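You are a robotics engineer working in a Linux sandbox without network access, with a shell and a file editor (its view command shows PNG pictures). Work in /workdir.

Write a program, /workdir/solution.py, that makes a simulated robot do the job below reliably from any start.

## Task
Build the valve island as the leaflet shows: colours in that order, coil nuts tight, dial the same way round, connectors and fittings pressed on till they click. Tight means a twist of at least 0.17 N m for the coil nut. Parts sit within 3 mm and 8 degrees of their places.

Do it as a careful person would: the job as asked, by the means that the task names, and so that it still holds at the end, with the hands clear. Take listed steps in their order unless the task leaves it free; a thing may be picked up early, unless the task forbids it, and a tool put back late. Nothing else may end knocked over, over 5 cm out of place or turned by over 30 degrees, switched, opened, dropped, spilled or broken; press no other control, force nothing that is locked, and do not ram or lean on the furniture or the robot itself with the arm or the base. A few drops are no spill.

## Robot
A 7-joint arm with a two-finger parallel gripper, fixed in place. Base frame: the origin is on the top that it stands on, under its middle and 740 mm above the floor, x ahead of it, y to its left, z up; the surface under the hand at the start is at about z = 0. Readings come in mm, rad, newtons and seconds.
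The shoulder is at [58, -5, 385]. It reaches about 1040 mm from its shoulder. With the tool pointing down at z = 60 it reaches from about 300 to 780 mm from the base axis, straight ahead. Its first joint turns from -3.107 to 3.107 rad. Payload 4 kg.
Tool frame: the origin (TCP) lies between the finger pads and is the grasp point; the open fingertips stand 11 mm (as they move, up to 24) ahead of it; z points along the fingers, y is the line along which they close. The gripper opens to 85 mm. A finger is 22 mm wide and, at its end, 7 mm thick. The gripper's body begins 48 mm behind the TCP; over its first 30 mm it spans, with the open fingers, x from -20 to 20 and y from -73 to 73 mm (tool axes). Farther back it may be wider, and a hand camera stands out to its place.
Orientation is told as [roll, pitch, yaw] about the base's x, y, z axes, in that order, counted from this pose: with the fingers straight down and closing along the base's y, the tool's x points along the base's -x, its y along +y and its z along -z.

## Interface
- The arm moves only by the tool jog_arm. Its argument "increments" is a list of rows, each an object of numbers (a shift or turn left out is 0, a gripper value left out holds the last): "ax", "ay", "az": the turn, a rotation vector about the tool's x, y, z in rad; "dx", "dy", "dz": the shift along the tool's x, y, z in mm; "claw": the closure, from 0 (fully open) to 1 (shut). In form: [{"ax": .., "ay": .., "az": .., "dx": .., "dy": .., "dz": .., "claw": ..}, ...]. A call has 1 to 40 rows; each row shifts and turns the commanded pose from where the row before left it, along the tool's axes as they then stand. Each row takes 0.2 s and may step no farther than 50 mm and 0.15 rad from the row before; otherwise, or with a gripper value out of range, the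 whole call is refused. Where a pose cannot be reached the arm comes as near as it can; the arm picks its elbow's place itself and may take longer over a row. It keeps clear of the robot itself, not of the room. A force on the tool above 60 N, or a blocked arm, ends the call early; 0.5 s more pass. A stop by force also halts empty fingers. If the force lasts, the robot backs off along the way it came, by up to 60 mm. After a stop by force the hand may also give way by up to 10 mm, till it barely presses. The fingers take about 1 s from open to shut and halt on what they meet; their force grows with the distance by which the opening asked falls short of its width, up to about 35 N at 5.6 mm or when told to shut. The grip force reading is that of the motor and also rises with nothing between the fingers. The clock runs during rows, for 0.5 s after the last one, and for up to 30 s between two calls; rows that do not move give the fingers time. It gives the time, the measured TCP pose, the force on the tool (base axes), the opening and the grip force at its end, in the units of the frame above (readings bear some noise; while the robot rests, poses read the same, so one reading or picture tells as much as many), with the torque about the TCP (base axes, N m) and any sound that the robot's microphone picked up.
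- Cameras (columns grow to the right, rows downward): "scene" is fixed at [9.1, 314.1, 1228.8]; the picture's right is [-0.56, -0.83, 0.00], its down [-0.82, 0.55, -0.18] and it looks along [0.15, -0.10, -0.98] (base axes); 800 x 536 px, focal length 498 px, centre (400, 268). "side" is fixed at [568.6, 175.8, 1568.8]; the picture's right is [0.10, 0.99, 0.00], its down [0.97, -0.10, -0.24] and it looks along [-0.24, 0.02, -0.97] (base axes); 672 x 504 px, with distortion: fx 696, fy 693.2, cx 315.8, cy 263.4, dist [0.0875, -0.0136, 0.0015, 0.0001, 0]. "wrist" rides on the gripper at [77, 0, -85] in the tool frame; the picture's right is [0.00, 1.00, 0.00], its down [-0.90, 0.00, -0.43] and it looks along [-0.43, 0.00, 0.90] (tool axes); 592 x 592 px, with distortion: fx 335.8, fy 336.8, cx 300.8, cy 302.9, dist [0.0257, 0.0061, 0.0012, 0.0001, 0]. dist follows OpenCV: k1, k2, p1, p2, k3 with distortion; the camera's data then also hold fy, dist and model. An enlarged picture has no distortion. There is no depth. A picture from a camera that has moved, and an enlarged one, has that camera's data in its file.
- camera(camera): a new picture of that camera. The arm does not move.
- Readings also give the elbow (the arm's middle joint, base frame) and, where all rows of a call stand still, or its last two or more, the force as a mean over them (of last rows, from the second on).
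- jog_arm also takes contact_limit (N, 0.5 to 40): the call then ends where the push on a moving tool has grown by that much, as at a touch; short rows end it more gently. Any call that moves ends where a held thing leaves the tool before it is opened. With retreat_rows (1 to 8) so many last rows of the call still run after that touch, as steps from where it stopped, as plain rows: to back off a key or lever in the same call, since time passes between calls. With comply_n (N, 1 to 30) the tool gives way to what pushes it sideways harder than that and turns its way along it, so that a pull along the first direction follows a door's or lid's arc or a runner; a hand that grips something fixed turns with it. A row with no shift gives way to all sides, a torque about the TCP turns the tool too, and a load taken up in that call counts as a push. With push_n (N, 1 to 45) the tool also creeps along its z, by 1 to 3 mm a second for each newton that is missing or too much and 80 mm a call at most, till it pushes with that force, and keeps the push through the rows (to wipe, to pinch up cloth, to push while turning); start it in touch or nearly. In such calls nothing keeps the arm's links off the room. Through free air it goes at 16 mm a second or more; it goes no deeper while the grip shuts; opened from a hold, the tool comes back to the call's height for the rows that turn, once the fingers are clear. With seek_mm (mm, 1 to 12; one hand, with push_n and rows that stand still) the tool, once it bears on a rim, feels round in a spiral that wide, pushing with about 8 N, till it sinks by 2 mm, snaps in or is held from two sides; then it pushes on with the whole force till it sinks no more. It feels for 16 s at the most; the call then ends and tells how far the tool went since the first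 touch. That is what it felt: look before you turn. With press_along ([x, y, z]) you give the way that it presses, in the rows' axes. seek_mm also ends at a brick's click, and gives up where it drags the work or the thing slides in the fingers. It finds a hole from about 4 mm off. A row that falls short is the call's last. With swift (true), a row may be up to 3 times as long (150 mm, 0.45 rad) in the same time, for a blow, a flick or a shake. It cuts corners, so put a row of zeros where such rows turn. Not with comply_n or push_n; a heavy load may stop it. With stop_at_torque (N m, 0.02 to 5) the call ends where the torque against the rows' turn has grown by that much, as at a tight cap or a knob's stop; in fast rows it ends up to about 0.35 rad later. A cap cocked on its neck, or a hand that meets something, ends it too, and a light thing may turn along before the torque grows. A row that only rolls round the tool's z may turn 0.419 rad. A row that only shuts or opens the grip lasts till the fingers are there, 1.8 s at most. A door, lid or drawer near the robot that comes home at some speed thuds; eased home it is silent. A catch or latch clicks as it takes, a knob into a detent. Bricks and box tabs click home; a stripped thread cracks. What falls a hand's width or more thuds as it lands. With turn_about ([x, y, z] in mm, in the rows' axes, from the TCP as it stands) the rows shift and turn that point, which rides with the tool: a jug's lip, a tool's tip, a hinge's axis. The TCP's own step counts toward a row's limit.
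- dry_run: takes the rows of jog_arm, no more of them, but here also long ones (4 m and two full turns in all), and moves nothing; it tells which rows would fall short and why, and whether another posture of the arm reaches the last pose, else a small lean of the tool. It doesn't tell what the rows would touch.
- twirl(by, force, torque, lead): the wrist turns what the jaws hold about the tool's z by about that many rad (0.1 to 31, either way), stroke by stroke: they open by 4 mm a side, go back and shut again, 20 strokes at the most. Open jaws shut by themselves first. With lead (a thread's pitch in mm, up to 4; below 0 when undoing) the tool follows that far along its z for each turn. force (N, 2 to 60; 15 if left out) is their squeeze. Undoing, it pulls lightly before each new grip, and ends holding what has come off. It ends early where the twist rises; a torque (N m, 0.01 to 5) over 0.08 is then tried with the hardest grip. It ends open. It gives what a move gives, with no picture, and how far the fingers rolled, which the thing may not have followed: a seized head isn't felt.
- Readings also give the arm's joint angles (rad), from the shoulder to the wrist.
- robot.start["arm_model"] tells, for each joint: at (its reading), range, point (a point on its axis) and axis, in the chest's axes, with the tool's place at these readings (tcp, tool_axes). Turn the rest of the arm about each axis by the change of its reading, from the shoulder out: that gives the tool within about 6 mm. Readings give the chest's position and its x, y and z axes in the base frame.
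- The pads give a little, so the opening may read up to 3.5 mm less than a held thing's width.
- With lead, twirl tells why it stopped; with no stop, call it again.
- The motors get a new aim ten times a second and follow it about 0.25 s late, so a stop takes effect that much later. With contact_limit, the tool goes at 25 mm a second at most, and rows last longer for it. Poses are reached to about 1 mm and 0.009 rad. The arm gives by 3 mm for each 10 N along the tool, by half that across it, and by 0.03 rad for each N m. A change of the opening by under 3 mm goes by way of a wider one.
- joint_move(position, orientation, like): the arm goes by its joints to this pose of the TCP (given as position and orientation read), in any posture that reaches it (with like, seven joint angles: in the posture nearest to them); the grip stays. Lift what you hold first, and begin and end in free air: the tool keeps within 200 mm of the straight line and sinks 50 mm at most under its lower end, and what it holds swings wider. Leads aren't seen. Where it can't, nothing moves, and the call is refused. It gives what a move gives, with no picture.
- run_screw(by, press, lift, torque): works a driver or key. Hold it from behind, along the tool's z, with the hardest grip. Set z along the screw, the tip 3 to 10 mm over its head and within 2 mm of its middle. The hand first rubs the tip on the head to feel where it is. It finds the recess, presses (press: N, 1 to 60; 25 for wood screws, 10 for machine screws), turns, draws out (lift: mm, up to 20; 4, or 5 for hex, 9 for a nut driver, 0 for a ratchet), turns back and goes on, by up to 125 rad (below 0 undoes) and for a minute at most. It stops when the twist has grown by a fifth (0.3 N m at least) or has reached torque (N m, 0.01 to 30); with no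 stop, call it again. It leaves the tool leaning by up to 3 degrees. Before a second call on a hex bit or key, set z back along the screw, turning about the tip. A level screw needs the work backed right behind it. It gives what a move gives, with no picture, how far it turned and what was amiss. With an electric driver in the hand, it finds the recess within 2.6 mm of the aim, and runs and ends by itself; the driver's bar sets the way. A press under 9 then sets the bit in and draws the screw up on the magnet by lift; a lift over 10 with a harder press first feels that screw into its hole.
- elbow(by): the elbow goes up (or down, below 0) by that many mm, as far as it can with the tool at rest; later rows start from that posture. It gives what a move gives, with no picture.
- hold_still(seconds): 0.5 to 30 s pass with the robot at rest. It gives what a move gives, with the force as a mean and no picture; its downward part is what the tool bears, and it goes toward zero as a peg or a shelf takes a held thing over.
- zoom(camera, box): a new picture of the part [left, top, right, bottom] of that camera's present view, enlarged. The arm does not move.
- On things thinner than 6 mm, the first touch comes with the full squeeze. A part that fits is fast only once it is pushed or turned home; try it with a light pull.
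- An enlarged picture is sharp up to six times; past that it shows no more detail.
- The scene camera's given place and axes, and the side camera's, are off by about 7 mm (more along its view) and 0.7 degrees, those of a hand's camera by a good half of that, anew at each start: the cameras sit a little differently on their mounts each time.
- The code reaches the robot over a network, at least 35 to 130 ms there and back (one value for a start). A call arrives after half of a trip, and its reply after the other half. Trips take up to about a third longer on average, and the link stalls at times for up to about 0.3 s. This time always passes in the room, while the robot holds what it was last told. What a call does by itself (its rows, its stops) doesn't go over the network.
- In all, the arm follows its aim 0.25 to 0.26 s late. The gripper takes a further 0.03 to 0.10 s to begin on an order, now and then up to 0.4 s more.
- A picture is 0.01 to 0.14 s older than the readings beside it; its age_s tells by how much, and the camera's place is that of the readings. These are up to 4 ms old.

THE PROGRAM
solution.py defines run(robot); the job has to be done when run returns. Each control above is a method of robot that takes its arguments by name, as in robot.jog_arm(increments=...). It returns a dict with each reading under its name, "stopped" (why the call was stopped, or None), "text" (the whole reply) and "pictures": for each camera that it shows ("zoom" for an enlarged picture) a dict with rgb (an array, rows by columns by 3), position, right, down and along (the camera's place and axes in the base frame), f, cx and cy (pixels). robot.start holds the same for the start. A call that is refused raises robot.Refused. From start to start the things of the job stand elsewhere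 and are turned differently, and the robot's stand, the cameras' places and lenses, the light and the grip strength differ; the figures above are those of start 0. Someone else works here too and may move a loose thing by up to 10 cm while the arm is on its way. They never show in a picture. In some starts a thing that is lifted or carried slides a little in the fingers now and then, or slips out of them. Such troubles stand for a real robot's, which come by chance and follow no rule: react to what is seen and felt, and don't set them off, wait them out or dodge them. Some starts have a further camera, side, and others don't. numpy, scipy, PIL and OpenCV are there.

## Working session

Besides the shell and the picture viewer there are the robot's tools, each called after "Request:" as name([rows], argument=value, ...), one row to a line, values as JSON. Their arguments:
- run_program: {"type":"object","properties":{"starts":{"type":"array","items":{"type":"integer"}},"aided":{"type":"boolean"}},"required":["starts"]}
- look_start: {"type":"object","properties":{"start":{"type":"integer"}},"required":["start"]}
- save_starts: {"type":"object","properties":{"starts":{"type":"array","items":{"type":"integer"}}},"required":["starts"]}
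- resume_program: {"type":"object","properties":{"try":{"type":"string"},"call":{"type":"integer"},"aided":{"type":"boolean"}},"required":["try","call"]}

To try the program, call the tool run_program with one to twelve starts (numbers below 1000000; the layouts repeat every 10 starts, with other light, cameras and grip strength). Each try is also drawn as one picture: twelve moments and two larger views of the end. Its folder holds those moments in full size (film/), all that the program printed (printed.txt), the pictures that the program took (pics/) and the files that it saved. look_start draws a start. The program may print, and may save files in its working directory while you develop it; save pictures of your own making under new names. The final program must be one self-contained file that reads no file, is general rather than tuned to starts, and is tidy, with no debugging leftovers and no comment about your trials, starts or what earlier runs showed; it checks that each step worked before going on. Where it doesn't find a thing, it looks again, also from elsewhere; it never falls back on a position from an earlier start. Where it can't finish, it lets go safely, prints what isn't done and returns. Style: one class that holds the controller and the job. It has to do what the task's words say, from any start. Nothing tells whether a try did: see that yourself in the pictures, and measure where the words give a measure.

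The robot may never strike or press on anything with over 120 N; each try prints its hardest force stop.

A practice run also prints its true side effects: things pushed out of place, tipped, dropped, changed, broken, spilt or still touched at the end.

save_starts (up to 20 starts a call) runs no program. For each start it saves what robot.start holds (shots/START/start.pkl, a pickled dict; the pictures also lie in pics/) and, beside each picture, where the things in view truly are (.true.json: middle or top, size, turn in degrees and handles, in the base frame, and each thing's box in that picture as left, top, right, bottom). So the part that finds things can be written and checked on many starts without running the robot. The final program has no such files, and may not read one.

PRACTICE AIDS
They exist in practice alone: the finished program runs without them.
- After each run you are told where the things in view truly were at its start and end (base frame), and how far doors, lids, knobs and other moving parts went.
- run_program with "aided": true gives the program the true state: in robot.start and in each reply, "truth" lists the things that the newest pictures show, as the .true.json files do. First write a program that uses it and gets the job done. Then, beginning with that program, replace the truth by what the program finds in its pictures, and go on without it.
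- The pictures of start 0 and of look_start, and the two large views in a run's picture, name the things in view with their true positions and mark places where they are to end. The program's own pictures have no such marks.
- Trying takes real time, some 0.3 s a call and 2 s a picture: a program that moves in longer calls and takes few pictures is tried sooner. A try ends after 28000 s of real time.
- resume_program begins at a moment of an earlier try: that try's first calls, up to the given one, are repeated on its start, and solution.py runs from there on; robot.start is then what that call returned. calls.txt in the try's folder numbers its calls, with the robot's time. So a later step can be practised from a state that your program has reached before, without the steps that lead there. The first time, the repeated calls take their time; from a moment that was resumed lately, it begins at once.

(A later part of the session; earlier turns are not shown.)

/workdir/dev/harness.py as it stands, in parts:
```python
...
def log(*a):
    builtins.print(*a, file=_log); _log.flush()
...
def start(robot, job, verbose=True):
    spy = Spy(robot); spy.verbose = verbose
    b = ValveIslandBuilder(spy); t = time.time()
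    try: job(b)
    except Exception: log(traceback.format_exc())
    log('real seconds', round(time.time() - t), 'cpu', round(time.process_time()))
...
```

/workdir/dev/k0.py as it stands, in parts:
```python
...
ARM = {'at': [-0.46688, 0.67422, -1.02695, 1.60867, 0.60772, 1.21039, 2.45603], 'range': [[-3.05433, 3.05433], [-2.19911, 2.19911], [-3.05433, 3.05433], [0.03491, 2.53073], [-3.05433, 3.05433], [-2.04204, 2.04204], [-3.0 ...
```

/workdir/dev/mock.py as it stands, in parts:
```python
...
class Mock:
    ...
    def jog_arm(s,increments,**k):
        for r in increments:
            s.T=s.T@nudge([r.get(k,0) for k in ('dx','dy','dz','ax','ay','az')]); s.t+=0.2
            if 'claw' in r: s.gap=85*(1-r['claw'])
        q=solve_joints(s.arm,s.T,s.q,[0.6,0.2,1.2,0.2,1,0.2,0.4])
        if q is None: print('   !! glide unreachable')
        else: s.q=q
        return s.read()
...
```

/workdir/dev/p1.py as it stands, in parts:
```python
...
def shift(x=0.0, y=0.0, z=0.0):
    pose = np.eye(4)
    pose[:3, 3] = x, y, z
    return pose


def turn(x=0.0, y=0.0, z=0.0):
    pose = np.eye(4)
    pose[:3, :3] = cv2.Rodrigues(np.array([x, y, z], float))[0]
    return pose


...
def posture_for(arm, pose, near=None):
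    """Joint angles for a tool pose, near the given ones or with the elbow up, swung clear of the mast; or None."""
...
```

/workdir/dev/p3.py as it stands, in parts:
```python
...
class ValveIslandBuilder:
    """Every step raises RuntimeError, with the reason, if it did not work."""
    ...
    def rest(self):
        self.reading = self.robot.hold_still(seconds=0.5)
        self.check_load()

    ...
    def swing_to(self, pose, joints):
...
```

```bash
cd /workdir; for f in harness.py full.py mk.sh e3.py k0.py off.py lg.sh truth.py mock.py tplan.py; do echo "=== $f"; cat dev/$f; done; nproc; ls runs | tail -30
```

```text
=== harness.py


# ======== development harness
import builtins, pickle, time, traceback
np.set_printoptions(precision=2, suppress=True, linewidth=220)
_log = open('log.txt', 'w')
def log(*a):
    builtins.print(*a, file=_log); _log.flush()
_view_of = view_of
_last = {}
def view_of(picture, tool, mount):
    view = _view_of(picture, tool, mount); view.raw = dict(picture, tool=tool, mount=mount); return view
def keep(view, name, **more):
    pickle.dump(dict(view.raw, **more), open(name + '.pkl', 'wb'))
def show(b, tag=''):
    l = b.reading
    log(tag, 't', l['time'], l['position'], l['orientation'], 'F', l['force'], 'T', l['ft_torque'], 'gap', l['finger_gap'], l['grasp_force'], 'q', l['joint angles'], l['stopped'] or '')
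class Spy:
    def __init__(s, robot): s._r = robot; s.n = 0; s.verbose = False
    def __getattr__(s, k):
        f = getattr(s._r, k)
        if k in ('start', 'Refused') or not callable(f): return f
        def call(**a):
            s.n += 1
            try: l = f(**a)
            except s._r.Refused as e:
                log('   REFUSED', s.n, k, {x: y for x, y in a.items() if x != 'increments'}, e); raise
            if 'position' in l:
                extra = [x for x in l['text'].split('\n') if x.split(':')[0] not in ('time', 'position', 'orientation', 'force', 'ft_torque', 'finger_gap', 'grasp_force', 'joint angles', 'elbow', 'chest position', 'chest axes', 'mean force', "joints allow a turn about the tool's z of") and not x.startswith('stopped') and x.strip()]
                opts = {x: (np.round(y, 2).tolist() if not isinstance(y, bool) else y) for x, y in a.items() if x not in ('increments', 'position', 'orientation', 'like')}
                dq = '' if 'like' not in a else f"dq {np.abs(np.array(a['like']) - l['joint angles']).max():.2f}"
                if s.verbose or l['stopped']:
                    log(f'   {s.n} {k} {len(a.get("increments", []))}', opts or '', 't', l['time'], l['position'], l['orientation'], 'F', l['force'], 'T', l['ft_torque'], 'gap', l['finger_gap'], l['grasp_force'], 'q', np.round(l['joint angles'], 2).tolist(), dq, (l['stopped'] or '')[:70], ' | '.join(extra))
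            return l
        return call
def start(robot, job, verbose=True):
    spy = Spy(robot); spy.verbose = verbose
    b = ValveIslandBuilder(spy); t = time.time()
    try: job(b)
    except Exception: log(traceback.format_exc())
    log('real seconds', round(time.time() - t), 'cpu', round(time.process_time()))
def overlay(view, part, pose, name, screens=(), text=''):
    im = np.ascontiguousarray((255 * (np.clip(np.exp(view.tone) - 6, 0, 255) / 255) ** 0.6).astype(np.uint8)[..., ::-1])
    for u in project(view, carry(pose, shown_edges(part, pose, view, screens)[0])):
        cv2.circle(im, (int(round(u[0])), int(round(u[1]))), 1, (0, 255, 0), -1)
    cv2.putText(im, text, (5, 580), 0, 0.8, (0, 255, 255), 2)
    cv2.imwrite(name + '.jpg', im)
def six(T): return np.r_[T[:3, 3], np.degrees(rotvec(T))]
T0 = time.time(); _n = [0]
def note(b, view, part, pose, tag, share):
    name = f"{b.robot.n:04}{tag}"
    pickle.dump(dict(pose=pose, tool=view.tool, mount=b.mount, gap=b.gap, kind=[k for k in PARTS if PARTS[k] is part][0], share=share, island=b.island), open(name + '.pk', 'wb'))
    if share < 0.6: overlay(view, part, pose, name, b.screens(), f'{name} {share:.2f}')
def print(*a): builtins.print(*a); log('PRINT', *a)
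=== full.py
def run(robot): start(robot, lambda b: b.build())
=== mk.sh
#!/bin/bash
cd /workdir; cat dev/p1.py dev/p2.py dev/p3.py dev/p4.py dev/harness.py "$@" > solution.py; python3 -m py_compile solution.py
=== e3.py
def run(robot): start(robot, job)
_init = ValveIslandBuilder.__init__
def resumed_init(self, robot):
    if 'wrist' not in robot.start.get('pictures', {}):
        robot.start['pictures'] = robot.camera(camera='wrist')['pictures']
    if 'arm_model' not in robot.start: robot.start['arm_model'] = ARM
    _init(self, robot)
ValveIslandBuilder.__init__ = resumed_init
def press(b, goal, first):
    b.glide(shift(z=first) @ goal, 5)
    b.glide(shift(z=-1) @ goal, 2, contact_limit=4)
    log('height', b.pose[2, 3] - goal[2, 3])
    for k in range(12):
        b.glide(shift(z=-1.5) @ b.aim, 2); log('height', b.pose[2, 3] - goal[2, 3])
        if b.reading['force'][2] > 28 or 'click' in b.reading['text']: break
    b.glide(shift(z=-1) @ b.aim, 2)
    b.glide(shift(z=2.5) @ goal, 1, contact_limit=8)
    b.glide(goal, 1)
def job(b):
    known0(b)
    for k, z in (('body', 0), ('coil', 24)): b.fixtures += [moved(s, b.island @ shift(0, 0, DECK + z)) for s in PARTS[k].solids]
    seat = b.island @ shift(0, 0, DECK + 54)
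    b.reading = b.robot.twirl(by=20, force=15, torque=0.25, lead=1.25); b.aim = b.pose; log(b.reading['text'])
    leave(b, PARTS['nut'], seat, 'nut')
    seat = b.island @ shift(-33, 0, DECK + 38)
    part, goal = fetch(b, ('connector', None), (407, -49), seat, 36, 0.3, 'conn'); press(b, goal, 12); leave(b, part, seat, 'conn')
    seat = b.island @ shift(*NIPPLES[1])
    part, goal = fetch(b, ('silencer', None), (504, -304), seat, 30, 0.3, 'sil'); press(b, goal, 13); leave(b, part, seat, 'sil')
    seat = b.island @ shift(*NIPPLES[2])
    part, goal = fetch(b, ('cap', None), (358, -134), seat, 30, 0.3, 'cap'); press(b, goal, 13); leave(b, part, seat, 'cap')
=== k0.py

def known0(b):
    b.mount = np.array([[0.005139, -0.899395, -0.43718, 74.858151], [0.999987, 0.003934, 0.003564, -0.912138], [-0.00149, -0.437191, 0.899403, -82.614742], [0.0, 0.0, 0.0, 1.0]])
    b.island = np.array([[1.0, -0.000419, 0.0, 302.019203], [0.000419, 1.0, 0.0, 310.165363], [0.0, 0.0, 1.0, 0.288425], [0.0, 0.0, 0.0, 1.0]])
    b.fixtures += [box((445, 700), (-85, 345), (0, 150)), box((520, 700), (-85, 345), (0, 270))] + [moved(s, b.island) for s in MANIFOLD]
def fetch(b, name, spot, seat, rise, most_lean, tag):
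    part = PARTS[name[0]]
    b.look_at(np.array([*spot, 14.]), 230); b.scan()
    thing = min((t for t in b.things if t.name == name), key=lambda t: norm(t.spot[:2] - spot))
    v = b.close_up(thing.spot, part.radius + 12); t = time.time()
    thing.pose, share = locate(part, thing.spot, v, b.hand_solids()); log(tag, 'located', six(thing.pose), share, time.time() - t); keep(v, tag + 'a', pose=thing.pose)
    t = time.time(); take, put = b.plan_hold(part, thing, seat, rise, most_lean); hold = inv(thing.pose) @ take
    log('plan', six(take @ DOWN), six(put @ DOWN), time.time() - t)
    b.open_to(part.width + PICK_PLAY); b.travel(take @ shift(z=-HOVER)); b.rest()
    mid = carry(thing.pose, part.middle); v = b.close_up(mid, part.radius + 6)
    pose, share = fit_edges(part, thing.pose, [v], shift(*mid), (5, 5, 0, 0, 0, 0.2 * (len(part.alike) == 1)), b.hand_solids())
    log('hover', six(inv(thing.pose) @ pose), share); keep(v, tag + 'b', pose=pose); overlay(v, part, pose, tag + 'b', b.hand_solids())
    take = pose @ hold
    b.glide(take @ shift(z=-35)); b.glide(take, 5, contact_limit=6)
    b.open_to(0)
    held = inv(b.pose) @ pose
    b.things = [t for t in b.things if t is not thing]
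    b.glide(take @ shift(z=-HOVER), 12)
    b.load = carry(held, part.points)
    b.travel(shift(z=rise) @ put); b.rest()
    v = b.close_up(carry(b.pose @ held, part.middle), part.radius + 6)
    pivot = b.pose @ shift(*carry(held, part.middle))
    for spread in ((1, 0.5, 0.05, .01, .02, .01), (5, 1, 5, .02, .2, .02)):
        pose, share = fit_edges(part, b.pose @ held, [v], pivot, spread, b.hand_solids())
        log('in hand', six(inv(b.pose @ held) @ pose), share)
    keep(v, tag + 'c', pose=pose, held=held, gap=b.gap); overlay(v, part, pose, tag + 'c', b.hand_solids())
    pose, share = fit_edges(part, b.pose @ held, [v], pivot, (1, 0.5, 0.05, .01, .02, .01), b.hand_solids())
    held = inv(b.pose) @ pose
    goal = seat @ turn(z=yaw_of(inv(seat) @ pose) * (len(part.alike) > 1)) @ inv(held)
    log('goal', six(goal @ DOWN))
    return part, goal
def leave(b, part, seat, tag):
    b.open_to(part.width + LEAVE_PLAY); b.load = None
    b.glide(shift(z=50) @ b.aim, 15); b.rest()
    mid = carry(seat, part.middle); v = b.close_up(mid, part.radius + 10); scr = b.hand_solids() + b.fixtures
    pose, share = fit_edges(part, seat, [v], seat, (0.1, 0.1, 5, 0, 0, 0.1 * (len(part.alike) == 1)), scr)
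    log(tag, 'seated', six(inv(seat) @ pose), share); keep(v, tag + 'd', pose=pose); overlay(v, part, pose, tag + 'd', scr)
    b.fixtures += [moved(s, seat) for s in part.solids]
ARM = {'at': [-0.46688, 0.67422, -1.02695, 1.60867, 0.60772, 1.21039, 2.45603], 'range': [[-3.05433, 3.05433], [-2.19911, 2.19911], [-3.05433, 3.05433], [0.03491, 2.53073], [-3.05433, 3.05433], [-2.04204, 2.04204], [-3.05433, 3.05433]], 'point': [[60.0, 0.0, -128.3], [57.6, -4.8, 0.0], [172.0, -69.6, 164.4], [287.0, -123.8, 332.1], [435.6, 4.5, 262.1], [512.3, 67.4, 224.8], [512.2, 67.5, 57.3]], 'axis': [[0.0, 0.0, 1.0], [0.4501, 0.893, 0.0], [-0.5575, 0.281, -0.7812], [-0.3641, 0.763, 0.5342], [-0.7245, -0.5924, 0.3524], [-0.6331, 0.7741, -0.0002], [-0.0003, 0.0, 1.0]], 'slides': [False, False, False, False, False, False, False], 'tcp': [512.2, 67.5, -84.7], 'tool_axes': [[-1.0, -0.0001, -0.0003], [-0.0001, 1.0, 0.0], [0.0003, 0.0, -1.0]]}
=== off.py
import sys,pickle,glob,time
sys.path.insert(0,'/workdir/dev')
exec(open('/workdir/dev/p1.py').read()+open('/workdir/dev/p2.py').read())
from truth import truth
np.set_printoptions(precision=2, suppress=True, linewidth=220)
def tool_of(p):
    T=shift(*p['tcp']); T[:3,:3]=Rotation.from_euler('xyz',p['ori']).as_matrix(); return T@DOWN
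def load(f,mount=None):
    p=pickle.load(open(f,'rb')); T=p['tool'] if 'tool' in p else tool_of(p)
    if mount is None: mount=p.get('mount')
    if mount is None:
        C=np.eye(4); C[:3]=np.column_stack([p[k] for k in ('right','down','along','position')]); mount=inv(T)@C
    v=view_of(p,T,mount); v.p=p; return v
def bgr(v,g=0.7): return np.ascontiguousarray((255*(np.clip(np.exp(v.tone)-6,0,255)/255)**g).astype(np.uint8)[...,::-1])
def grid(ims,cols,size,out='/tmp/m.png'):
    ims=[cv2.resize(i,(size,int(size*i.shape[0]/i.shape[1])),interpolation=cv2.INTER_AREA) for i in ims]
    while len(ims)%cols: ims.append(np.zeros_like(ims[0]))
    cv2.imwrite(out,np.vstack([np.hstack(ims[i:i+cols]) for i in range(0,len(ims),cols)]))
import re
def calibrated(run,name):
    L=open(f'{run}/log.txt').read(); m=re.search(r'calibrated \d+ \[(.*?)\] \[(.*?)\] \[(.*?)\]',L)
    p=pickle.load(open(f'{run}/{name}.pkl','rb'))
    if not m: return load(f'{run}/{name}.pkl')
    x=np.r_[np.array(m[1].split(),float),np.array(m[2].split(),float)/1000]; I=np.array(m[3].split(),float)
    v=load(f'{run}/{name}.pkl',p['mount']@nudge(x)); v.p['island']=flat(I[0],I[1],np.radians(I[5])); return v

import json,os
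def pics_of(run):
    run='/workdir/runs/'+run
    calls=[int(l.split()[0]) for l in open(run+'/calls.txt') if l.split()[3] in('camera','zoom')]
    files=sorted([f for f in glob.glob(run+'/pics/*.png') if not os.path.basename(f).startswith('000_')],key=lambda f:int(os.path.basename(f).split('_')[0]))
    assert len(calls)==len(files),(len(calls),len(files))
    return dict(zip(calls,files))
def picture_of(f):
    p=json.load(open(f[:-4]+'.json')); p['rgb']=cv2.imread(f)[...,::-1]; return p
def noted(run,name):
    k=pickle.load(open(f'/workdir/runs/{run}/{name}.pk','rb')); p=picture_of(pics_of(run)[int(name[:4])])
    v=view_of(p,k['tool'],k['mount']); v.k=k; v.part=PARTS[k['kind']]; v.fit=k['pose']
    v.screens=[moved(s,k['tool']) for s in fingers(k['gap'])+HAND_BODY[:1]]+STAND+[moved(s,k['island']) for s in MANIFOLD]
    return v
def draw(v,part=None,pose=None,text=''):
    im=bgr(v,0.6)
    if part is not None:
        for u in project(v,carry(pose,shown_edges(part,pose,v,v.screens)[0])): cv2.circle(im,(int(round(u[0])),int(round(u[1]))),1,(0,255,0),-1)
    cv2.putText(im,text,(5,30),0,1,(0,255,255),2); return im
MOUNT0=frame([0,1,0],[-0.9,0,-0.4359],[-0.4359,0,0.9],[77,0,-85])
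def raw_view(f):
    p=picture_of(f); C=frame(*[p[k] for k in ('right','down','along','position')])
    u,_,w=np.linalg.svd(C[:3,:3]); C[:3,:3]=u@w
    return view_of(p,C@inv(MOUNT0),MOUNT0)
=== lg.sh
#!/bin/bash
# lg.sh dir pattern before after : compact log view
grep -E -B${3:-5} -A${4:-5} -m${5:-1} "$2" /workdir/runs/$1/log.txt | sed -E 's/ T \[[^]]*\]//; s/ +/ /g; s/, /,/g; s/contact_limit/cl/; s/the force on the tool changed by as much as was aske/TOUCH/' | cut -c1-${W:-230}
=== truth.py
import json,glob,numpy as np
def truth(layout):
    seen={}
    for f in glob.glob(f'/workdir/shots/{layout%10}/pics/*.true.json')+glob.glob(f'/workdir/shots/{layout%10+10}/pics/*.true.json'):
        for t in json.load(open(f))['things']:
            if not any(k[0]==t['name'] and np.hypot(k[1]-t['centre'][0],k[2]-t['centre'][1])<5 for k in seen): seen[(t['name'],*t['centre'][:2])]=t
    return list(seen.values())
=== mock.py
import sys,pickle,glob,time
sys.path.insert(0,'/workdir/dev')
exec(''.join(open(f'/workdir/dev/p{i}.py').read() for i in (1,2,3,4)))
from truth import truth
np.set_printoptions(precision=2, suppress=True, linewidth=220)
def six(T): return np.r_[T[:3, 3], np.degrees(rotvec(T))]
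def log(*a): pass
def note(*a): pass
ISLAND_Y=[310,210,310,10,210,160,110,310,210,310]
class Mock:
    class Refused(Exception): pass
    def __init__(s,L):
        s.start=pickle.load(open(f'/workdir/shots/{L}/start.pkl','rb')); s.arm=arm_of(s.start)
        s.q=np.array(s.start['joint angles']); s.gap=85.; s.t=0; s.moves=0
        s.T=shift(*s.start['position']); s.T[:3,:3]=Rotation.from_euler('xyz',s.start['orientation']).as_matrix(); s.T=s.T@DOWN
    def read(s):
        return {'position':s.T[:3,3].tolist(),'orientation':Rotation.from_matrix((s.T@DOWN)[:3,:3]).as_euler('xyz').tolist(),'finger_gap':s.gap,'joint angles':s.q.tolist(),'stopped':None,'text':'','time':s.t,'force':[0,0,0]}
    def joint_move(s,position,orientation,like):
        s.T=shift(*position); s.T[:3,:3]=Rotation.from_euler('xyz',orientation).as_matrix(); s.T=s.T@DOWN
        s.t+=np.abs(np.array(like)-s.q).max()/0.29+1; s.q=np.array(like); s.moves+=1; return s.read()
    def hold_still(s,seconds): s.t+=seconds; return s.read()
    def jog_arm(s,increments,**k):
        for r in increments:
            s.T=s.T@nudge([r.get(k,0) for k in ('dx','dy','dz','ax','ay','az')]); s.t+=0.2
            if 'claw' in r: s.gap=85*(1-r['claw'])
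        q=solve_joints(s.arm,s.T,s.q,[0.6,0.2,1.2,0.2,1,0.2,0.4])
        if q is None: print('   !! glide unreachable')
        else: s.q=q
        return s.read()
def tool_of(p):
    T=shift(*p['tcp']); T[:3,:3]=Rotation.from_euler('xyz',p['ori']).as_matrix(); return T@DOWN
def fittings_of(L,b):
    for f in sorted(glob.glob(f'/workdir/runs/009_start2{L}/s?.pkl')):
        p=pickle.load(open(f,'rb')); T=tool_of(p)
        C=np.eye(4); C[:3]=np.column_stack([p[k] for k in ('right','down','along','position')])
        v=view_of(p,T,inv(T)@C); b.picture=lambda v=v:v
        b.robot.T=T; b.reading=b.robot.read(); b.scan()
    return b.things
def world(L):
    b=ValveIslandBuilder(Mock(L)); b.island=flat(302,ISLAND_Y[L],0)
    leaf=pickle.load(open('/workdir/dev/leaflets.pkl','rb'))[L]
    b.leaflet=leaf
    b.fixtures=STAND+[moved(s,leaf) for s in LEAFLET_ROOM]+[moved(s,b.island) for s in MANIFOLD]
    T=b.robot.T; seen=fittings_of(L,b); b.robot.T=T; b.reading=b.robot.read()
    things=[]
    for t in truth(L):
        kind={'valve body':'body','solenoid coil':'coil','coil nut':'nut','coil connector':'connector'}.get(t['name'])
        if kind: things.append(thing_at((kind,'red' if kind=='body' else None),flat(*t['centre'][:2],np.radians(t['yaw']+90))@shift(-PARTS[kind].middle[0])))
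    for t in seen:
        if t.name[0] in ('silencer','cap','gauge') and t.unlike[t.name]<3: things.append(thing_at(t.name,flat(*t.spot[:2],1.0)))
    b.things=things
    return b
=== tplan.py
exec(open('/workdir/dev/mock.py').read())
def steps_of(b):
    steps=[(("body","red"),shift(0,y,DECK)) for y in STATIONS]
    steps+=[((kind,None),shift(x,y,DECK+z)) for kind,x,z in STACK for y in STATIONS]
    steps+=[((k,None),shift(*n)) for k,n in zip(('silencer','silencer','cap','gauge'),NIPPLES)]
    return [(n,b.island@s) for n,s in steps]
def main(L):
    b=world(L); b.things=[t for t in b.things if t.spot[0]>-50]; r=b.robot
    b.scan=lambda:None; b.check_hold=lambda:True; b.check_load=lambda:None
    b.confirm=lambda part,pose,within:pose
    b.glide(shift(z=50)@b.aim); t0=time.process_time()
    b.survey(); print(L,'survey moves',r.moves,'t',round(r.t),'cpu',round(time.process_time()-t0,1))
    def inspect(name,spot,side):
        b.look_at(spot,230); t=min(b.things,key=lambda t:norm(t.spot-spot)); return t
    def pick(thing,take,width):
        b.open_to(width+PICK_PLAY); b.travel(take@shift(z=-HOVER)); b.glide(take); b.open_to(width); print(L,'room:',thing.name[0],thing.spot[:2].round(),f'{tilt_of(take@DOWN):.2f}')
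        b.forget(thing); b.load=Rec(name=thing.name,part=PARTS[thing.name[0]],width=width,held=inv(b.pose)@thing.pose); b.glide(take@shift(z=-HOVER))
    b.inspect=inspect; b.pick=pick; t0=time.process_time(); b.make_room(steps_of(b)); print(L,'made room',r.moves,round(time.process_time()-t0))
    for name,seat in steps_of(b):
        part=PARTS[name[0]]; c=[t for t in b.things if t.name==name]
        if not c: print(L,name,'none'); continue
        thing=min(c,key=lambda t:norm(t.spot-b.pose[:3,3])); t0=time.process_time(); m0=r.moves; s0=r.t; msg=''; at=thing.spot[:2].round()
        try:
            for n in range(3):
                b.look_at(thing.spot,230); eye=(b.pose@b.mount)[:3,3]-thing.spot; slant=np.arccos(eye[2]/norm(eye))
                if slant>0.1: msg+=f' slant {slant:.2f}'
                take=b.plan_hold(part,thing,seat); width=part.width; plan=None
                if take is None:
                    plan=b.plan_move(part,thing)
                    if plan is None: raise RuntimeError('NO HOLD')
                    take,width,posture=plan; msg+=f' MOVE tilt {tilt_of(take@DOWN):.2f} w {width:.0f}'
                b.open_to(width+PICK_PLAY); b.travel(take@shift(z=-HOVER)); b.glide(take); b.open_to(width)
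                b.forget(thing); b.load=Rec(name=name,part=part,width=width,held=inv(b.pose)@thing.pose); b.glide(take@shift(z=-HOVER))
                if plan is None: break
                b.set_aside(posture); thing=b.things[-1]; thing=b.things[-1]=thing_at(name,flat(*thing.pose[:2,3],yaw_of(thing.pose))); msg+=f' to {thing.spot[:2].round()}'
            if plan is not None: raise RuntimeError('STILL NO HOLD')
            if tilt_of(take@DOWN)>0.13: msg+=f' lean {tilt_of(take@DOWN):.2f}'
            goal=b.line_up(seat); b.glide(goal); q=r.q.copy()
            b.load=None; b.open_to(part.width+LEAVE_PLAY); b.glide(shift(z=50)@b.aim)
            b.fixtures+=[moved(s,seat) for s in part.solids]
            if abs(q[6])>2.6 or q[3]>2.515: msg+=f' q {q.round(2)}'
        except RuntimeError as e:
            msg+=' FAIL '+str(e); b.load=None; b.forget(thing)
        cpu=time.process_time()-t0
        if msg or cpu>5: print(L,name[0],at,'moves',r.moves-m0,'t',round(r.t-s0),'cpu',round(cpu,1),msg,flush=True)
    print(L,'total moves',r.moves,'t',round(r.t),flush=True)
for L in map(int,sys.argv[1:]): main(L)
2
009_start27
009_start28
009_start29
010_start0
011_start0
012_start0
013_start0
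014_start0
015_start0
016_start30
016_start31
016_start32
016_start33
016_start34
016_start35
016_start36
016_start37
016_start38
016_start39
017_start0
018_start40
018_start41
018_start42
018_start43
018_start44
018_start45
018_start46
018_start47
018_start48
018_start49
```

```bash
cd /workdir; grep -nE "^   (42[0-9]|43[0-9]) " runs/018_start43/log.txt | cut -c1-520; echo; grep -nE "^   (48[0-9]|49[0-9]) " runs/018_start40/log.txt | cut -c1-420; sed -n 425,432p runs/018_start43/calls.txt | cut -c1-250
```

```text
418:   420 joint_move 0  t 745.0 [302.0, 10.4, 148.5] [0.0, 0.003, 0.785] F [0.1, 0.7, 0.1] T [-0.04, 0.02, 0.02] gap 23.6 31.0 q [0.04, 0.44, 0.01, 2.5, -0.0, 0.21, -2.39] dq 0.01  
419:   421 hold_still 0 {'seconds': 0.5} t 746.0 [302.0, 10.4, 148.3] [-0.002, 0.002, 0.785] F [0.1, 0.3, -0.9] T [-0.01, -0.01, 0.04] gap 23.6 31.0 q [0.04, 0.44, 0.01, 2.5, -0.0, 0.21, -2.39]   
421:   423 joint_move 0  t 754.7 [301.3, 10.0, 147.8] [0.002, -0.003, 3.14] F [0.2, -0.4, -0.8] T [-0.02, 0.03, 0.0] gap 23.6 31.0 q [0.03, 0.44, -0.0, 2.5, 0.02, 0.21, -0.06] dq 0.02  
422:   424 hold_still 0 {'seconds': 0.5} t 755.8 [301.3, 10.0, 147.8] [0.002, -0.003, 3.14] F [-0.5, -0.3, 0.1] T [0.0, 0.01, 0.03] gap 23.6 30.3 q [0.03, 0.44, -0.0, 2.5, 0.02, 0.21, -0.06]   
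424:   426 jog_arm 3 {'contact_limit': 6} t 757.8 [301.2, 10.2, 134.0] [0.002, -0.003, 3.14] F [-0.8, -0.1, -0.5] T [-0.02, 0.01, 0.02] gap 23.6 31.2 q [0.04, 0.5, -0.0, 2.51, 0.02, 0.14, -0.06]   
426:   427 jog_arm 9 {'contact_limit': 4} t 759.6 [301.1, 10.1, 129.1] [0.002, -0.005, 3.14] F [-0.4, -0.1, 1.3] T [0.03, -0.01, -0.02] gap 23.6 30.5 q [0.04, 0.52, -0.0, 2.51, 0.02, 0.12, -0.06]  stopped in row 6: the force on the tool changed by as much as was aske 
427:   428 twirl 0 {'by': 20, 'force': 15, 'torque': 0.23, 'lead': 1.25} t 821.3 [302.5, 10.2, 127.1] [0.0, 0.007, -1.116] F [0.6, -0.6, 0.6] T [0.02, 0.02, -0.03] gap 36.3 0.1 q [0.4, 0.56, 0.5, 2.53, -1.16, 0.29, -3.08]   fingers rolled: 9.425 | strokes: 7
429:   429 twirl 0 {'by': 20, 'force': 15, 'torque': 0.23, 'lead': 1.25} t 884.1 [302.4, 9.0, 126.3] [-0.003, 0.005, -1.29] F [-0.5, -0.3, 0.6] T [0.03, 0.01, -0.03] gap 35.5 0.0 q [0.62, 0.65, 0.83, 2.53, -1.3, 0.48, -3.07]   fingers rolled: 6.039 | strokes: 7
431:   430 twirl 0 {'by': 20, 'force': 15, 'torque': 0.23, 'lead': 1.25} t 918.5 [302.4, 9.1, 126.3] [-0.003, 0.005, -1.292] F [0.1, 0.3, -0.1] T [-0.01, -0.05, -0.02] gap 24.0 30.7 q [0.62, 0.65, 0.83, 2.53, -1.3, 0.48, -3.07]  the arm has no room for the strokes fingers rolled: 0.035 | strokes: 5
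433:   431 twirl 0 {'by': 20, 'force': 15, 'torque': 0.23, 'lead': 1.25} t 952.7 [302.3, 9.2, 126.4] [-0.002, 0.005, -1.294] F [0.7, -0.4, 1.0] T [0.01, -0.01, -0.01] gap 24.0 31.1 q [0.62, 0.65, 0.83, 2.54, -1.3, 0.48, -3.07]  the arm has no room for the strokes fingers rolled: 0.035 | strokes: 5
435:   432 twirl 0 {'by': 20, 'force': 15, 'torque': 0.23, 'lead': 1.25} t 987.6 [302.3, 9.2, 126.4] [-0.002, 0.005, -1.295] F [-0.4, -0.3, 0.6] T [0.02, -0.04, 0.0] gap 24.0 31.4 q [0.62, 0.65, 0.83, 2.54, -1.3, 0.48, -3.07]  the arm has no room for the strokes fingers rolled: 0.035 | strokes: 5
437:   433 twirl 0 {'by': 20, 'force': 15, 'torque': 0.23, 'lead': 1.25} t 1024.0 [302.3, 9.3, 126.5] [-0.002, 0.005, -1.297] F [-1.0, -0.3, -0.8] T [-0.02, -0.03, 0.0] gap 24.0 31.3 q [0.62, 0.65, 0.83, 2.54, -1.3, 0.48, -3.07]  the arm has no room for the strokes fingers rolled: 0.035 | strokes: 5
439:   434 jog_arm 4  t 1025.4 [302.1, 9.4, 150.4] [0.003, 0.009, -1.29] F [0.7, -0.5, 1.7] T [0.02, 0.0, 0.01] gap 0.0 24.9 q [0.89, 0.78, 1.3, 2.53, -1.21, 0.82, -3.05]  stopped in row 4: the held thing left the tool; the commanded pose is  
441:   435 joint_move 0  t 1030.6 [181.9, -264.2, 170.1] [0.007, 0.443, 0.777] F [0.2, -0.4, -1.0] T [0.01, 0.02, -0.04] gap 0.0 24.8 q [-0.13, 0.59, 0.74, 2.41, 0.21, 0.29, -1.79] dq 0.06  
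442:   436 joint_move 0  t 1031.8 [182.1, -264.8, 136.2] [0.007, 0.445, 0.777] F [-0.2, 1.2, 0.1] T [-0.02, -0.02, 0.0] gap 0.0 24.3 q [-0.18, 0.7, 0.68, 2.43, 0.17, 0.17, -1.79] dq 0.07  
443:   437 jog_arm 1  t 1033.8 [181.7, -264.5, 136.7] [0.009, 0.443, 0.777] F [-0.2, 0.5, 0.0] T [-0.05, -0.01, 0.0] gap 84.8 0.0 q [-0.18, 0.7, 0.68, 2.43, 0.17, 0.17, -1.79]   
444:   438 hold_still 0 {'seconds': 0.5} t 1034.9 [181.7, -264.5, 136.7] [0.009, 0.443, 0.777] F [0.4, -0.3, 0.7] T [0.0, 0.0, 0.03] gap 84.8 0.2 q [-0.18, 0.7, 0.68, 2.43, 0.17, 0.17, -1.79]   

510:   480 jog_arm 1  t 1512.0 [172.1, 212.0, 30.7] [-0.002, -0.237, -2.035] F [0.5, -0.2, 0.4] T [-0.01, -0.04, -0.02] gap 22.2 39.8 q [1.09, 0.9, 0.01, 2.3, -0.02, 0.18, 0.04]   
511:   481 jog_arm 6  t 1513.8 [178.4, 224.9, 88.7] [-0.002, -0.237, -2.035] F [-0.2, -0.7, -0.2] T [0.01, 0.0, -0.02] gap 22.2 0.0 q [1.09, 0.72, 0.01, 2.26, -0.01, 0.39, 0.03]   
512:   482 joint_move 0  t 1515.0 [178.9, 225.5, 130.1] [-0.002, -0.237, -2.035] F [-0.5, -0.3, -0.6] T [-0.02, -0.01, 0.0] gap 22.2 39.9 q [1.09, 0.6, 0.01, 2.25, -0.0, 0.53, 0.03] dq 0.00  
513:   483 joint_move 0  t 1517.8 [274.8, 310.7, 133.8] [0.0, -0.236, -3.141] F [0.3, -0.5, -0.7] T [0.02, -0.01, -0.01] gap 22.2 39.9 q [0.74, 0.7, -0.11, 1.93, -0.17, 0.68, -0.7] dq 0.01  
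514:   484 hold_still 0 {'seconds': 0.5} t 1518.9 [274.5, 310.6, 133.8] [0.0, -0.236, -3.14] F [0.0, -0.1, -0.7] T [0.0, -0.04, 0.0] gap 22.2 40.1 q [0.75, 0.7, -0.11, 1.93, -0.17, 0.68, -0.7]   
516:   486 jog_arm 4 {'contact_limit': 6} t 1521.2 [274.5, 310.2, 118.7] [0.0, -0.236, -3.14] F [0.2, 0.7, 0.5] T [0.0, 0.0, 0.02] gap 22.2 39.4 q [0.74, 0.73, -0.11, 1.94, -0.17, 0.64, -0.69]   
518:   487 jog_arm 7 {'contact_limit': 4} t 1522.9 [274.9, 310.2, 112.7] [0.0, -0.236, -3.14] F [0.9, -0.4, -0.1] T [-0.01, -0.03, 0.02] gap 22.2 40.0 q [0.74, 0.74, -0.11, 1.94, -0.17, 0.62, -0.68]  stopped in row 6: the force on the tool changed by as much as was aske 
519:   488 jog_arm 1  t 1523.7 [274.9, 310.2, 112.7] [0.0, -0.236, -3.14] F [-0.5, 0.0, 1.7] T [-0.02, 0.05, 0.02] gap 22.2 40.2 q [0.74, 0.74, -0.11, 1.94, -0.17, 0.62, -0.68]   
520:   489 jog_arm 1  t 1524.5 [274.9, 310.2, 112.7] [0.0, -0.236, -3.14] F [-1.0, -1.5, 5.3] T [-0.05, 0.04, -0.01] gap 22.2 40.1 q [0.74, 0.74, -0.11, 1.94, -0.17, 0.62, -0.68]   
521:   490 jog_arm 1  t 1525.3 [274.9, 310.2, 112.4] [0.0, -0.238, -3.14] F [-1.4, -0.3, 7.5] T [-0.04, 0.06, 0.02] gap 22.2 39.8 q [0.74, 0.75, -0.11, 1.94, -0.17, 0.62, -0.68]   
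522:   491 jog_arm 1  t 1526.1 [274.9, 310.0, 111.5] [0.0, -0.238, -3.14] F [-1.6, -1.8, 7.9] T [-0.03, 0.07, 0.01] gap 22.2 39.8 q [0.74, 0.75, -0.11, 1.94, -0.17, 0.62, -0.68]   
523:   492 jog_arm 1  t 1526.8 [274.9, 310.0, 111.1] [0.0, -0.238, -3.14] F [-0.8, -1.3, 8.8] T [-0.07, 0.03, 0.01] gap 22.2 39.9 q [0.74, 0.75, -0.11, 1.94, -0.17, 0.62, -0.68]   
524:   493 jog_arm 1  t 1527.6 [274.6, 310.0, 110.5] [0.0, -0.238, -3.14] F [-1.3, -1.0, 11.4] T [-0.03, 0.08, 0.0] gap 22.2 40.0 q [0.74, 0.75, -0.11, 1.94, -0.17, 0.62, -0.68]   
525:   494 jog_arm 1  t 1528.4 [274.8, 310.1, 108.1] [0.0, -0.239, -3.138] F [-0.5, -1.4, 8.6] T [-0.02, 0.11, 0.02] gap 22.2 39.8 q [0.74, 0.76, -0.11, 1.94, -0.17, 0.62, -0.68]   
526:   495 jog_arm 1  t 1529.2 [274.7, 310.2, 106.9] [0.0, -0.239, -3.138] F [-1.1, -1.5, 8.8] T [-0.01, 0.05, -0.02] gap 22.2 40.3 q [0.74, 0.76, -0.11, 1.94, -0.17, 0.61, -0.68]   heard: snap
528:   496 jog_arm 2  t 1530.2 [274.6, 310.1, 106.9] [-0.002, -0.236, -3.14] F [1.4, 1.2, -0.8] T [0.03, 0.0, -0.01] gap 22.2 40.1 q [0.74, 0.76, -0.11, 1.94, -0.17, 0.61, -0.68]   
530:   497 jog_arm 1  t 1531.2 [273.8, 309.4, 106.8] [0.004, -0.243, -3.14] F [0.0, -0.2, 0.1] T [-0.01, 0.01, -0.01] gap 30.1 0.0 q [0.74, 0.76, -0.11, 1.94, -0.17, 0.62, -0.68]   
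531:   498 jog_arm 4  t 1532.5 [275.1, 310.2, 157.4] [0.004, -0.241, -3.142] F [-0.2, 0.7, 1.1] T [0.02, 0.0, 0.02] gap 30.1 0.0 q [0.75, 0.65, -0.1, 1.92, -0.17, 0.75, -0.7]   
532:   499 hold_still 0 {'seconds': 0.5} t 1533.6 [274.8, 310.1, 156.9] [0.004, -0.243, -3.142] F [0.0, -0.3, 0.0] T [-0.02, 0.04, 0.0] gap 30.1 0.0 q [0.75, 0.65, -0.1, 1.92, -0.17, 0.75, -0.7]   
425 755.9 s zoom
426 757.8 s jog_arm
427 759.6 s jog_arm
428 821.3 s twirl
429 884.1 s twirl
430 918.5 s twirl
431 952.7 s twirl
432 987.6 s twirl
```

```bash
cd /workdir; grep -E "twirl" runs/018_start40/log.txt | cut -c1-520 | head -30; ls runs/018_start40 | head -30; cat runs/018_start40/printed.txt
```

```text
   372 twirl 0 {'by': 20, 'force': 15, 'torque': 0.23, 'lead': 1.25} t 704.2 [302.4, 309.7, 123.5] [0.014, 0.003, 0.17] F [-0.2, -0.6, 0.6] T [0.01, -0.01, -0.03] gap 35.6 0.0 q [1.45, 0.79, 0.82, 2.07, -0.96, 0.71, -2.96]   fingers rolled: 15.533 | strokes: 6
twirl 4.498387188896402 None
   373 twirl 0 {'by': 20, 'force': 15, 'torque': 0.23, 'lead': 1.25} t 774.9 [301.9, 309.9, 120.6] [0.004, -0.011, 0.169] F [0.6, 0.4, 0.3] T [-0.01, -0.02, 0.01] gap 36.4 0.1 q [1.48, 0.81, 0.84, 2.07, -0.98, 0.71, -2.95]   fingers rolled: 15.708 | strokes: 6
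twirl 1.598387188896396 None
   374 twirl 0 {'by': 20, 'force': 15, 'torque': 0.23, 'lead': 1.25} t 822.3 [302.0, 309.8, 119.3] [-0.009, 0.0, 3.03] F [0.6, -0.3, -0.4] T [-0.01, -0.02, -0.01] gap 35.4 0.0 q [0.98, 0.67, 0.12, 2.05, -0.18, 0.43, -0.84]  the twist at the wrist rose to the torque asked for fingers rolled: 6.493 | strokes: 5
twirl 0.2983871888963989 the twist at the wrist rose to the torque asked for
   400 twirl 0 {'by': 20, 'force': 15, 'torque': 0.23, 'lead': 1.25} t 924.0 [301.8, 255.8, 123.7] [0.003, -0.009, -0.002] F [-0.2, -0.3, 0.1] T [-0.01, 0.01, -0.02] gap 35.3 0.1 q [1.4, 0.76, 0.85, 2.2, -1.03, 0.64, -2.94]   fingers rolled: 15.708 | strokes: 6
twirl 4.997537121103292 None
   401 twirl 0 {'by': 20, 'force': 15, 'torque': 0.23, 'lead': 1.25} t 994.7 [302.3, 256.2, 120.8] [-0.012, -0.002, 0.0] F [-0.2, 0.3, 0.1] T [-0.01, 0.0, 0.0] gap 35.3 0.0 q [1.42, 0.78, 0.87, 2.19, -1.02, 0.67, -2.95]   fingers rolled: 15.708 | strokes: 6
twirl 2.0975371211032865 None
   402 twirl 0 {'by': 20, 'force': 15, 'torque': 0.23, 'lead': 1.25} t 1042.4 [302.3, 256.0, 119.6] [0.005, 0.009, 2.815] F [-0.6, -0.1, -0.7] T [0.01, -0.01, 0.0] gap 35.3 0.1 q [0.94, 0.63, 0.17, 2.18, -0.26, 0.35, -0.89]  the twist at the wrist rose to the torque asked for fingers rolled: 6.493 | strokes: 5
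twirl 0.8975371211032837 the twist at the wrist rose to the torque asked for
   428 twirl 0 {'by': 20, 'force': 15, 'torque': 0.23, 'lead': 1.25} t 1139.3 [302.1, 201.7, 123.7] [0.005, -0.007, -0.189] F [0.2, -0.3, -0.1] T [0.02, 0.0, -0.02] gap 35.2 0.1 q [1.3, 0.72, 0.85, 2.32, -1.12, 0.59, -2.88]   fingers rolled: 15.882 | strokes: 6
twirl 4.80242591240858 None
   429 twirl 0 {'by': 20, 'force': 15, 'torque': 0.23, 'lead': 1.25} t 1209.7 [302.1, 202.2, 120.9] [-0.011, -0.005, -0.189] F [0.0, 0.4, -0.3] T [0.01, -0.01, 0.04] gap 35.2 0.0 q [1.31, 0.74, 0.87, 2.31, -1.1, 0.6, -2.9]   fingers rolled: 15.708 | strokes: 6
twirl 2.002425912408583 None
   430 twirl 0 {'by': 20, 'force': 15, 'torque': 0.23, 'lead': 1.25} t 1257.2 [302.0, 202.0, 119.8] [0.003, 0.01, 2.787] F [0.6, -0.7, -0.5] T [0.03, -0.01, 0.0] gap 35.2 0.1 q [0.82, 0.6, 0.15, 2.3, -0.29, 0.26, -0.77]  the twist at the wrist rose to the torque asked for fingers rolled: 6.301 | strokes: 5
twirl 0.9024259124085745 the twist at the wrist rose to the torque asked for
   457 twirl 0 {'by': 20, 'force': 15, 'torque': 0.23, 'lead': 1.25} t 1355.6 [301.9, 147.8, 123.2] [0.01, 0.005, -0.356] F [0.1, -0.4, -0.3] T [-0.03, -0.01, -0.01] gap 35.5 0.1 q [1.12, 0.68, 0.81, 2.42, -1.19, 0.53, -2.79]   fingers rolled: 16.057 | strokes: 6
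twirl 3.8997801729735926 None
   458 twirl 0 {'by': 20, 'force': 15, 'torque': 0.23, 'lead': 1.25} t 1426.3 [301.6, 148.0, 119.6] [0.012, -0.007, -0.358] F [-0.2, -0.5, 0.3] T [0.0, 0.01, 0.02] gap 34.8 0.0 q [1.09, 0.68, 0.76, 2.43, -1.23, 0.48, -2.78]   fingers rolled: 15.708 | strokes: 6
twirl 0.29978017297358406 None
   459 twirl 0 {'by': 20, 'force': 15, 'torque': 0.23, 'lead': 1.25} t 1465.6 [302.1, 148.2, 118.0] [-0.005, -0.014, 0.776] F [-1.0, -0.3, -0.2] T [0.01, 0.02, 0.01] gap 34.8 0.1 q [0.91, 0.61, 0.49, 2.42, -1.07, 0.31, -1.82]  the twist at the wrist rose to the torque asked for fingers rolled: 5.725 | strokes: 4
twirl -1.3002198270264103 the twist at the wrist rose to the torque asked for
0082a.pk
0086b.jpg
0086b.pk
0093a.pk
0097b.pk
0100b.pk
0107c.pk
0113d.pk
0120a.pk
0124b.pk
0127b.pk
0135a.pk
0139b.pk
0142b.pk
0150c.pk
0156d.pk
0163a.pk
0168b.pk
0171b.pk
0179c.pk
0185d.pk
0192a.pk
0196b.pk
0199b.pk
0207c.pk
0213d.pk
0220a.pk
0225b.pk
0228b.pk
0235c.pk
connector: it is no longer where it was seen
red body: it slipped out of the fingers
red body: the arm was stopped on its way
The valve island is built.
```

```bash
cd /workdir; grep '^ARM' dev/k0.py > dev/resume.py; cat >> dev/resume.py <<'EOF'
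_init = ValveIslandBuilder.__init__
def resumed_init(self, robot):
    if 'wrist' not in robot.start.get('pictures', {}):
        robot.start['pictures'] = robot.camera(camera='wrist')['pictures']
    if 'arm_model' not in robot.start: robot.start['arm_model'] = ARM
    _init(self, robot)
ValveIslandBuilder.__init__ = resumed_init
EOF
cat > dev/e5.py <<'EOF'
def run(robot): start(robot, job)
def rows(b, rs, **o):
    b.reading = b.robot.jog_arm(increments=rs, **o); b.aim = b.pose
def claw(gap): return {'claw': 1 - gap / 85}
def job(b):
    log(b.reading['text'])
    home = b.pose
    rows(b, [claw(33)])
    rows(b, [{'az': -0.4}] * 4)
    log(b.reading['text'])
    b.reading = b.robot.twirl(by=10, force=15, torque=0.23, lead=1.25); b.aim = b.pose
    log(b.reading['text'])
    pose = shift(z=b.pose[2, 3] - home[2, 3]) @ home @ turn(z=-1.6)
    b.swing_to(pose, posture_for(b.arm, pose))
    for k in range(5):
        rows(b, [claw(21)] + [{'az': 0.4}] * 8, stop_at_torque=0.08)
        rows(b, [claw(33), {'dz': 0.64}] + [{'az': -0.4}] * 8)
    pose = shift(z=b.pose[2, 3] - home[2, 3]) @ home @ turn(z=-1.6)
    b.swing_to(pose, posture_for(b.arm, pose))
    b.reading = b.robot.twirl(by=20, force=15, torque=0.23, lead=1.25); b.aim = b.pose
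    log(b.reading['text'])
    rows(b, [{'claw': 1}])
    for k in range(40):
        rows(b, [{'az': 0.01}, {}, {}, {}, {}])
        if abs(b.reading['ft_torque'][2]) > 0.6: break
    rows(b, [claw(33)])
EOF
dev/mk.sh dev/resume.py dev/e5.py
```

```text
(no output)
```

Request:
resume_program(try="018_start43", call=427)

```text
start 43: the program ran to its end; ended at 811 s after 5 calls; force stops 0; side effects: vi nut0 is still touched; picture: runs/019_start43/film.png
truly, at the start (base frame, mm): valve body middle [199.0, 392.0, 12.0], turned 133.0 degrees; solenoid coil middle [247.0, 291.0, 15.0], turned -74.0 degrees; valve body middle [386.0, 63.0, 12.0], turned -42.0 degrees; solenoid coil middle [192.0, 71.0, 15.0], turned -175.0 degrees; valve body middle [133.0, 248.0, 12.0], turned 173.0 degrees; solenoid coil middle [406.0, -101.0, 15.0], turned 147.0 degrees; valve body middle [343.0, 189.0, 12.0], turned 43.0 degrees; solenoid coil middle [458.0, 361.0, 15.0], turned 20.0 degrees; coil nut middle [421.0, -223.0, 7.0], turned -54.0 degrees; coil connector middle [395.0, -313.0, 13.0], turned 6.0 degrees; coil nut middle [163.0, -497.0, 7.0], turned 102.0 degrees; coil connector middle [384.0, -559.0, 13.0], turned 138.0 degrees; coil nut middle [160.0, -290.0, 7.0], turned -49.0 degrees; coil connector middle [333.0, -383.0, 13.0], turned -111.0 degrees; coil nut middle [470.0, -392.0, 7.0], turned 23.0 degrees; coil connector middle [323.0, -638.0, 13.0], turned 3.0 degrees
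truly, at the end (base frame, mm): valve body middle [287.0, 10.0, 50.0], turned -90.0 degrees; solenoid coil middle [287.0, -44.0, 77.0], turned -90.0 degrees; valve body middle [287.0, -44.0, 50.0], turned -90.0 degrees; solenoid coil middle [287.0, -98.0, 77.0], turned -90.0 degrees; valve body middle [287.0, -98.0, 50.0], turned -90.0 degrees; solenoid coil middle [287.0, 10.0, 77.0], turned -90.0 degrees; valve body middle [287.0, -152.0, 50.0], turned -90.0 degrees; solenoid coil middle [287.0, -152.0, 77.0], turned -90.0 degrees; coil nut middle [302.0, 10.0, 105.0], turned 21.0 degrees; coil connector middle [395.0, -313.0, 13.0], turned 6.0 degrees; coil nut middle [163.0, -497.0, 7.0], turned 102.0 degrees; coil connector middle [384.0, -559.0, 13.0], turned 138.0 degrees; coil nut middle [160.0, -290.0, 7.0], turned -49.0 degrees; coil connector middle [333.0, -383.0, 13.0], turned -111.0 degrees; coil nut middle [470.0, -392.0, 7.0], turned 23.0 degrees; coil connector middle [323.0, -638.0, 13.0], turned 3.0 degrees
```

```bash
cd /workdir; cut -c1-420 runs/019_start43/log.txt
```

```text
time: 759.6
position: [301.0, 10.0, 129.2]
orientation: [0.001, -0.005, 3.14]
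force: [-0.8, 0.1, 0.7]
ft_torque: [0.0, -0.01, 0.0]
finger_gap: 23.4
grasp_force: 31.3
joint angles: [0.037, 0.515, -0.002, 2.513, 0.017, 0.119, -0.058]
elbow: [268.7, 1.4, 754.2]
joints allow a turn about the tool's z of: [4.189, -4.538]
chest position: [0.2, 0.0, 384.8]
chest axes: [[1.0, 0.0, 0.0], [0.0, 1.0, 0.0], [0.0, 0.0, 1.0]]
stopped in row 6: the force on the tool changed by as much as was asked; the commanded pose now lies on the row's line, as far along as the tool got
   2 jog_arm 1  t 760.8 [301.0, 10.0, 129.2] [0.001, -0.005, 3.14] F [0.2, 0.0, -0.9] T [0.03, -0.02, 0.0] gap 32.7 0.1 q [0.04, 0.52, -0.0, 2.51, 0.02, 0.12, -0.06]   
   3 jog_arm 4  t 762.2 [300.8, 9.6, 129.4] [-0.005, -0.005, -1.534] F [-0.4, -0.7, 0.0] T [0.0, -0.02, -0.02] gap 32.7 0.0 q [-0.13, 0.53, -0.22, 2.51, 0.77, 0.17, 0.78]   
time: 762.2
position: [300.8, 9.6, 129.4]
orientation: [-0.005, -0.005, -1.534]
force: [-0.4, -0.7, 0.0]
ft_torque: [0.0, -0.02, -0.02]
finger_gap: 32.7
grasp_force: 0.0
joint angles: [-0.129, 0.531, -0.223, 2.506, 0.768, 0.168, 0.782]
elbow: [267.7, -33.6, 747.8]
joints allow a turn about the tool's z of: [5.76, -2.967]
chest position: [0.2, 0.0, 384.8]
chest axes: [[1.0, 0.0, 0.0], [0.0, 1.0, 0.0], [0.0, 0.0, 1.0]]
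   4 twirl 0 {'by': 10, 'force': 15, 'torque': 0.23, 'lead': 1.25} t 811.0 [302.2, 9.8, 128.6] [-0.002, 0.004, -1.223] F [0.4, 0.4, 0.0] T [-0.02, -0.01, 0.02] gap 24.0 30.4 q [0.56, 0.6, 0.73, 2.53, -1.25, 0.41, -3.07]  the arm has no room for the strokes fingers rolled: 5.568 | strokes: 7
time: 811.0
position: [302.2, 9.8, 128.6]
orientation: [-0.002, 0.004, -1.223]
force: [0.4, 0.4, 0.0]
ft_torque: [-0.02, -0.01, 0.02]
finger_gap: 24.0
grasp_force: 30.4
joint angles: [0.564, 0.604, 0.73, 2.532, -1.246, 0.412, -3.074]
elbow: [269.7, 123.5, 728.6]
chest position: [0.2, 0.0, 384.8]
chest axes: [[1.0, 0.0, 0.0], [0.0, 1.0, 0.0], [0.0, 0.0, 1.0]]
fingers rolled: 5.568
strokes: 7
stopped: the arm has no room for the strokes
   REFUSED 5 joint_move {'position': [301.0, 10.0, 128.6], 'orientation': [-0.005027069348015889, -0.0008535640422671076, -1.5431806617067045], 'like': [0.03808658237151011, 0.5170638239852368, 0.001465100011492389, 2.514309684336762, 0.0013617911253508337, 0.11531090862982771, 1.5603967222506767]} it found no way there; nothing moved
Traceback (most recent call last):
  File "solution.py", line 1350, in start
    try: job(b)
         ~~~^^^
  File "solution.py", line 1387, in job
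    b.swing_to(pose, posture_for(b.arm, pose))
    ~~~~~~~~~~^^^^^^^^^^^^^^^^^^^^^^^^^^^^^^^^
  File "solution.py", line 808, in swing_to
    self.reading = self.robot.joint_move(position=pose[:3, 3].tolist(), orientation=angles.tolist(), like=joints.tolist())
                   ~~~~~~~~~~~~~~~~~~~~~^^^^^^^^^^^^^^^^^^^^^^^^^^^^^^^^^^^^^^^^^^^^^^^^^^^^^^^^^^^^^^^^^^^^^^^^^^^^^^^^^^
  File "solution.py", line 1336, in call
    try: l = f(**a)
             ~^^^^^
Refused: it found no way there; nothing moved

real seconds 31 cpu 1
```

```bash
cd /workdir; cat > dev/e5.py <<'EOF'
def run(robot): start(robot, job)
def rows(b, rs, **o):
    b.reading = b.robot.jog_arm(increments=rs, **o); b.aim = b.pose
def claw(gap): return {'claw': 1 - gap / 85}
def job(b):
    home = b.pose
    rows(b, [claw(33)])
    rows(b, [{'az': -0.4}] * 3)
    for k in range(20):
        rows(b, [claw(20.5)])
        rows(b, [{'az': 0.4}] * 6, stop_at_torque=0.1)
        if b.reading['stopped']: break
        rows(b, [claw(33), {'dz': 0.48}] + [{'az': -0.4}] * 6)
    log(b.reading['text'])
    b.rest(); b.rest()
    rows(b, [claw(33)])
    rows(b, [{'az': -0.4}] * 1)
    rows(b, [{'claw': 1}])
    for k in range(60):
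        rows(b, [{'az': 0.02}, {}, {}, {}, {}])
        if abs(b.reading['ft_torque'][2]) > 0.5: break
    rows(b, [claw(33)])
EOF
dev/mk.sh dev/resume.py dev/e5.py
```

```text
(no output)
```

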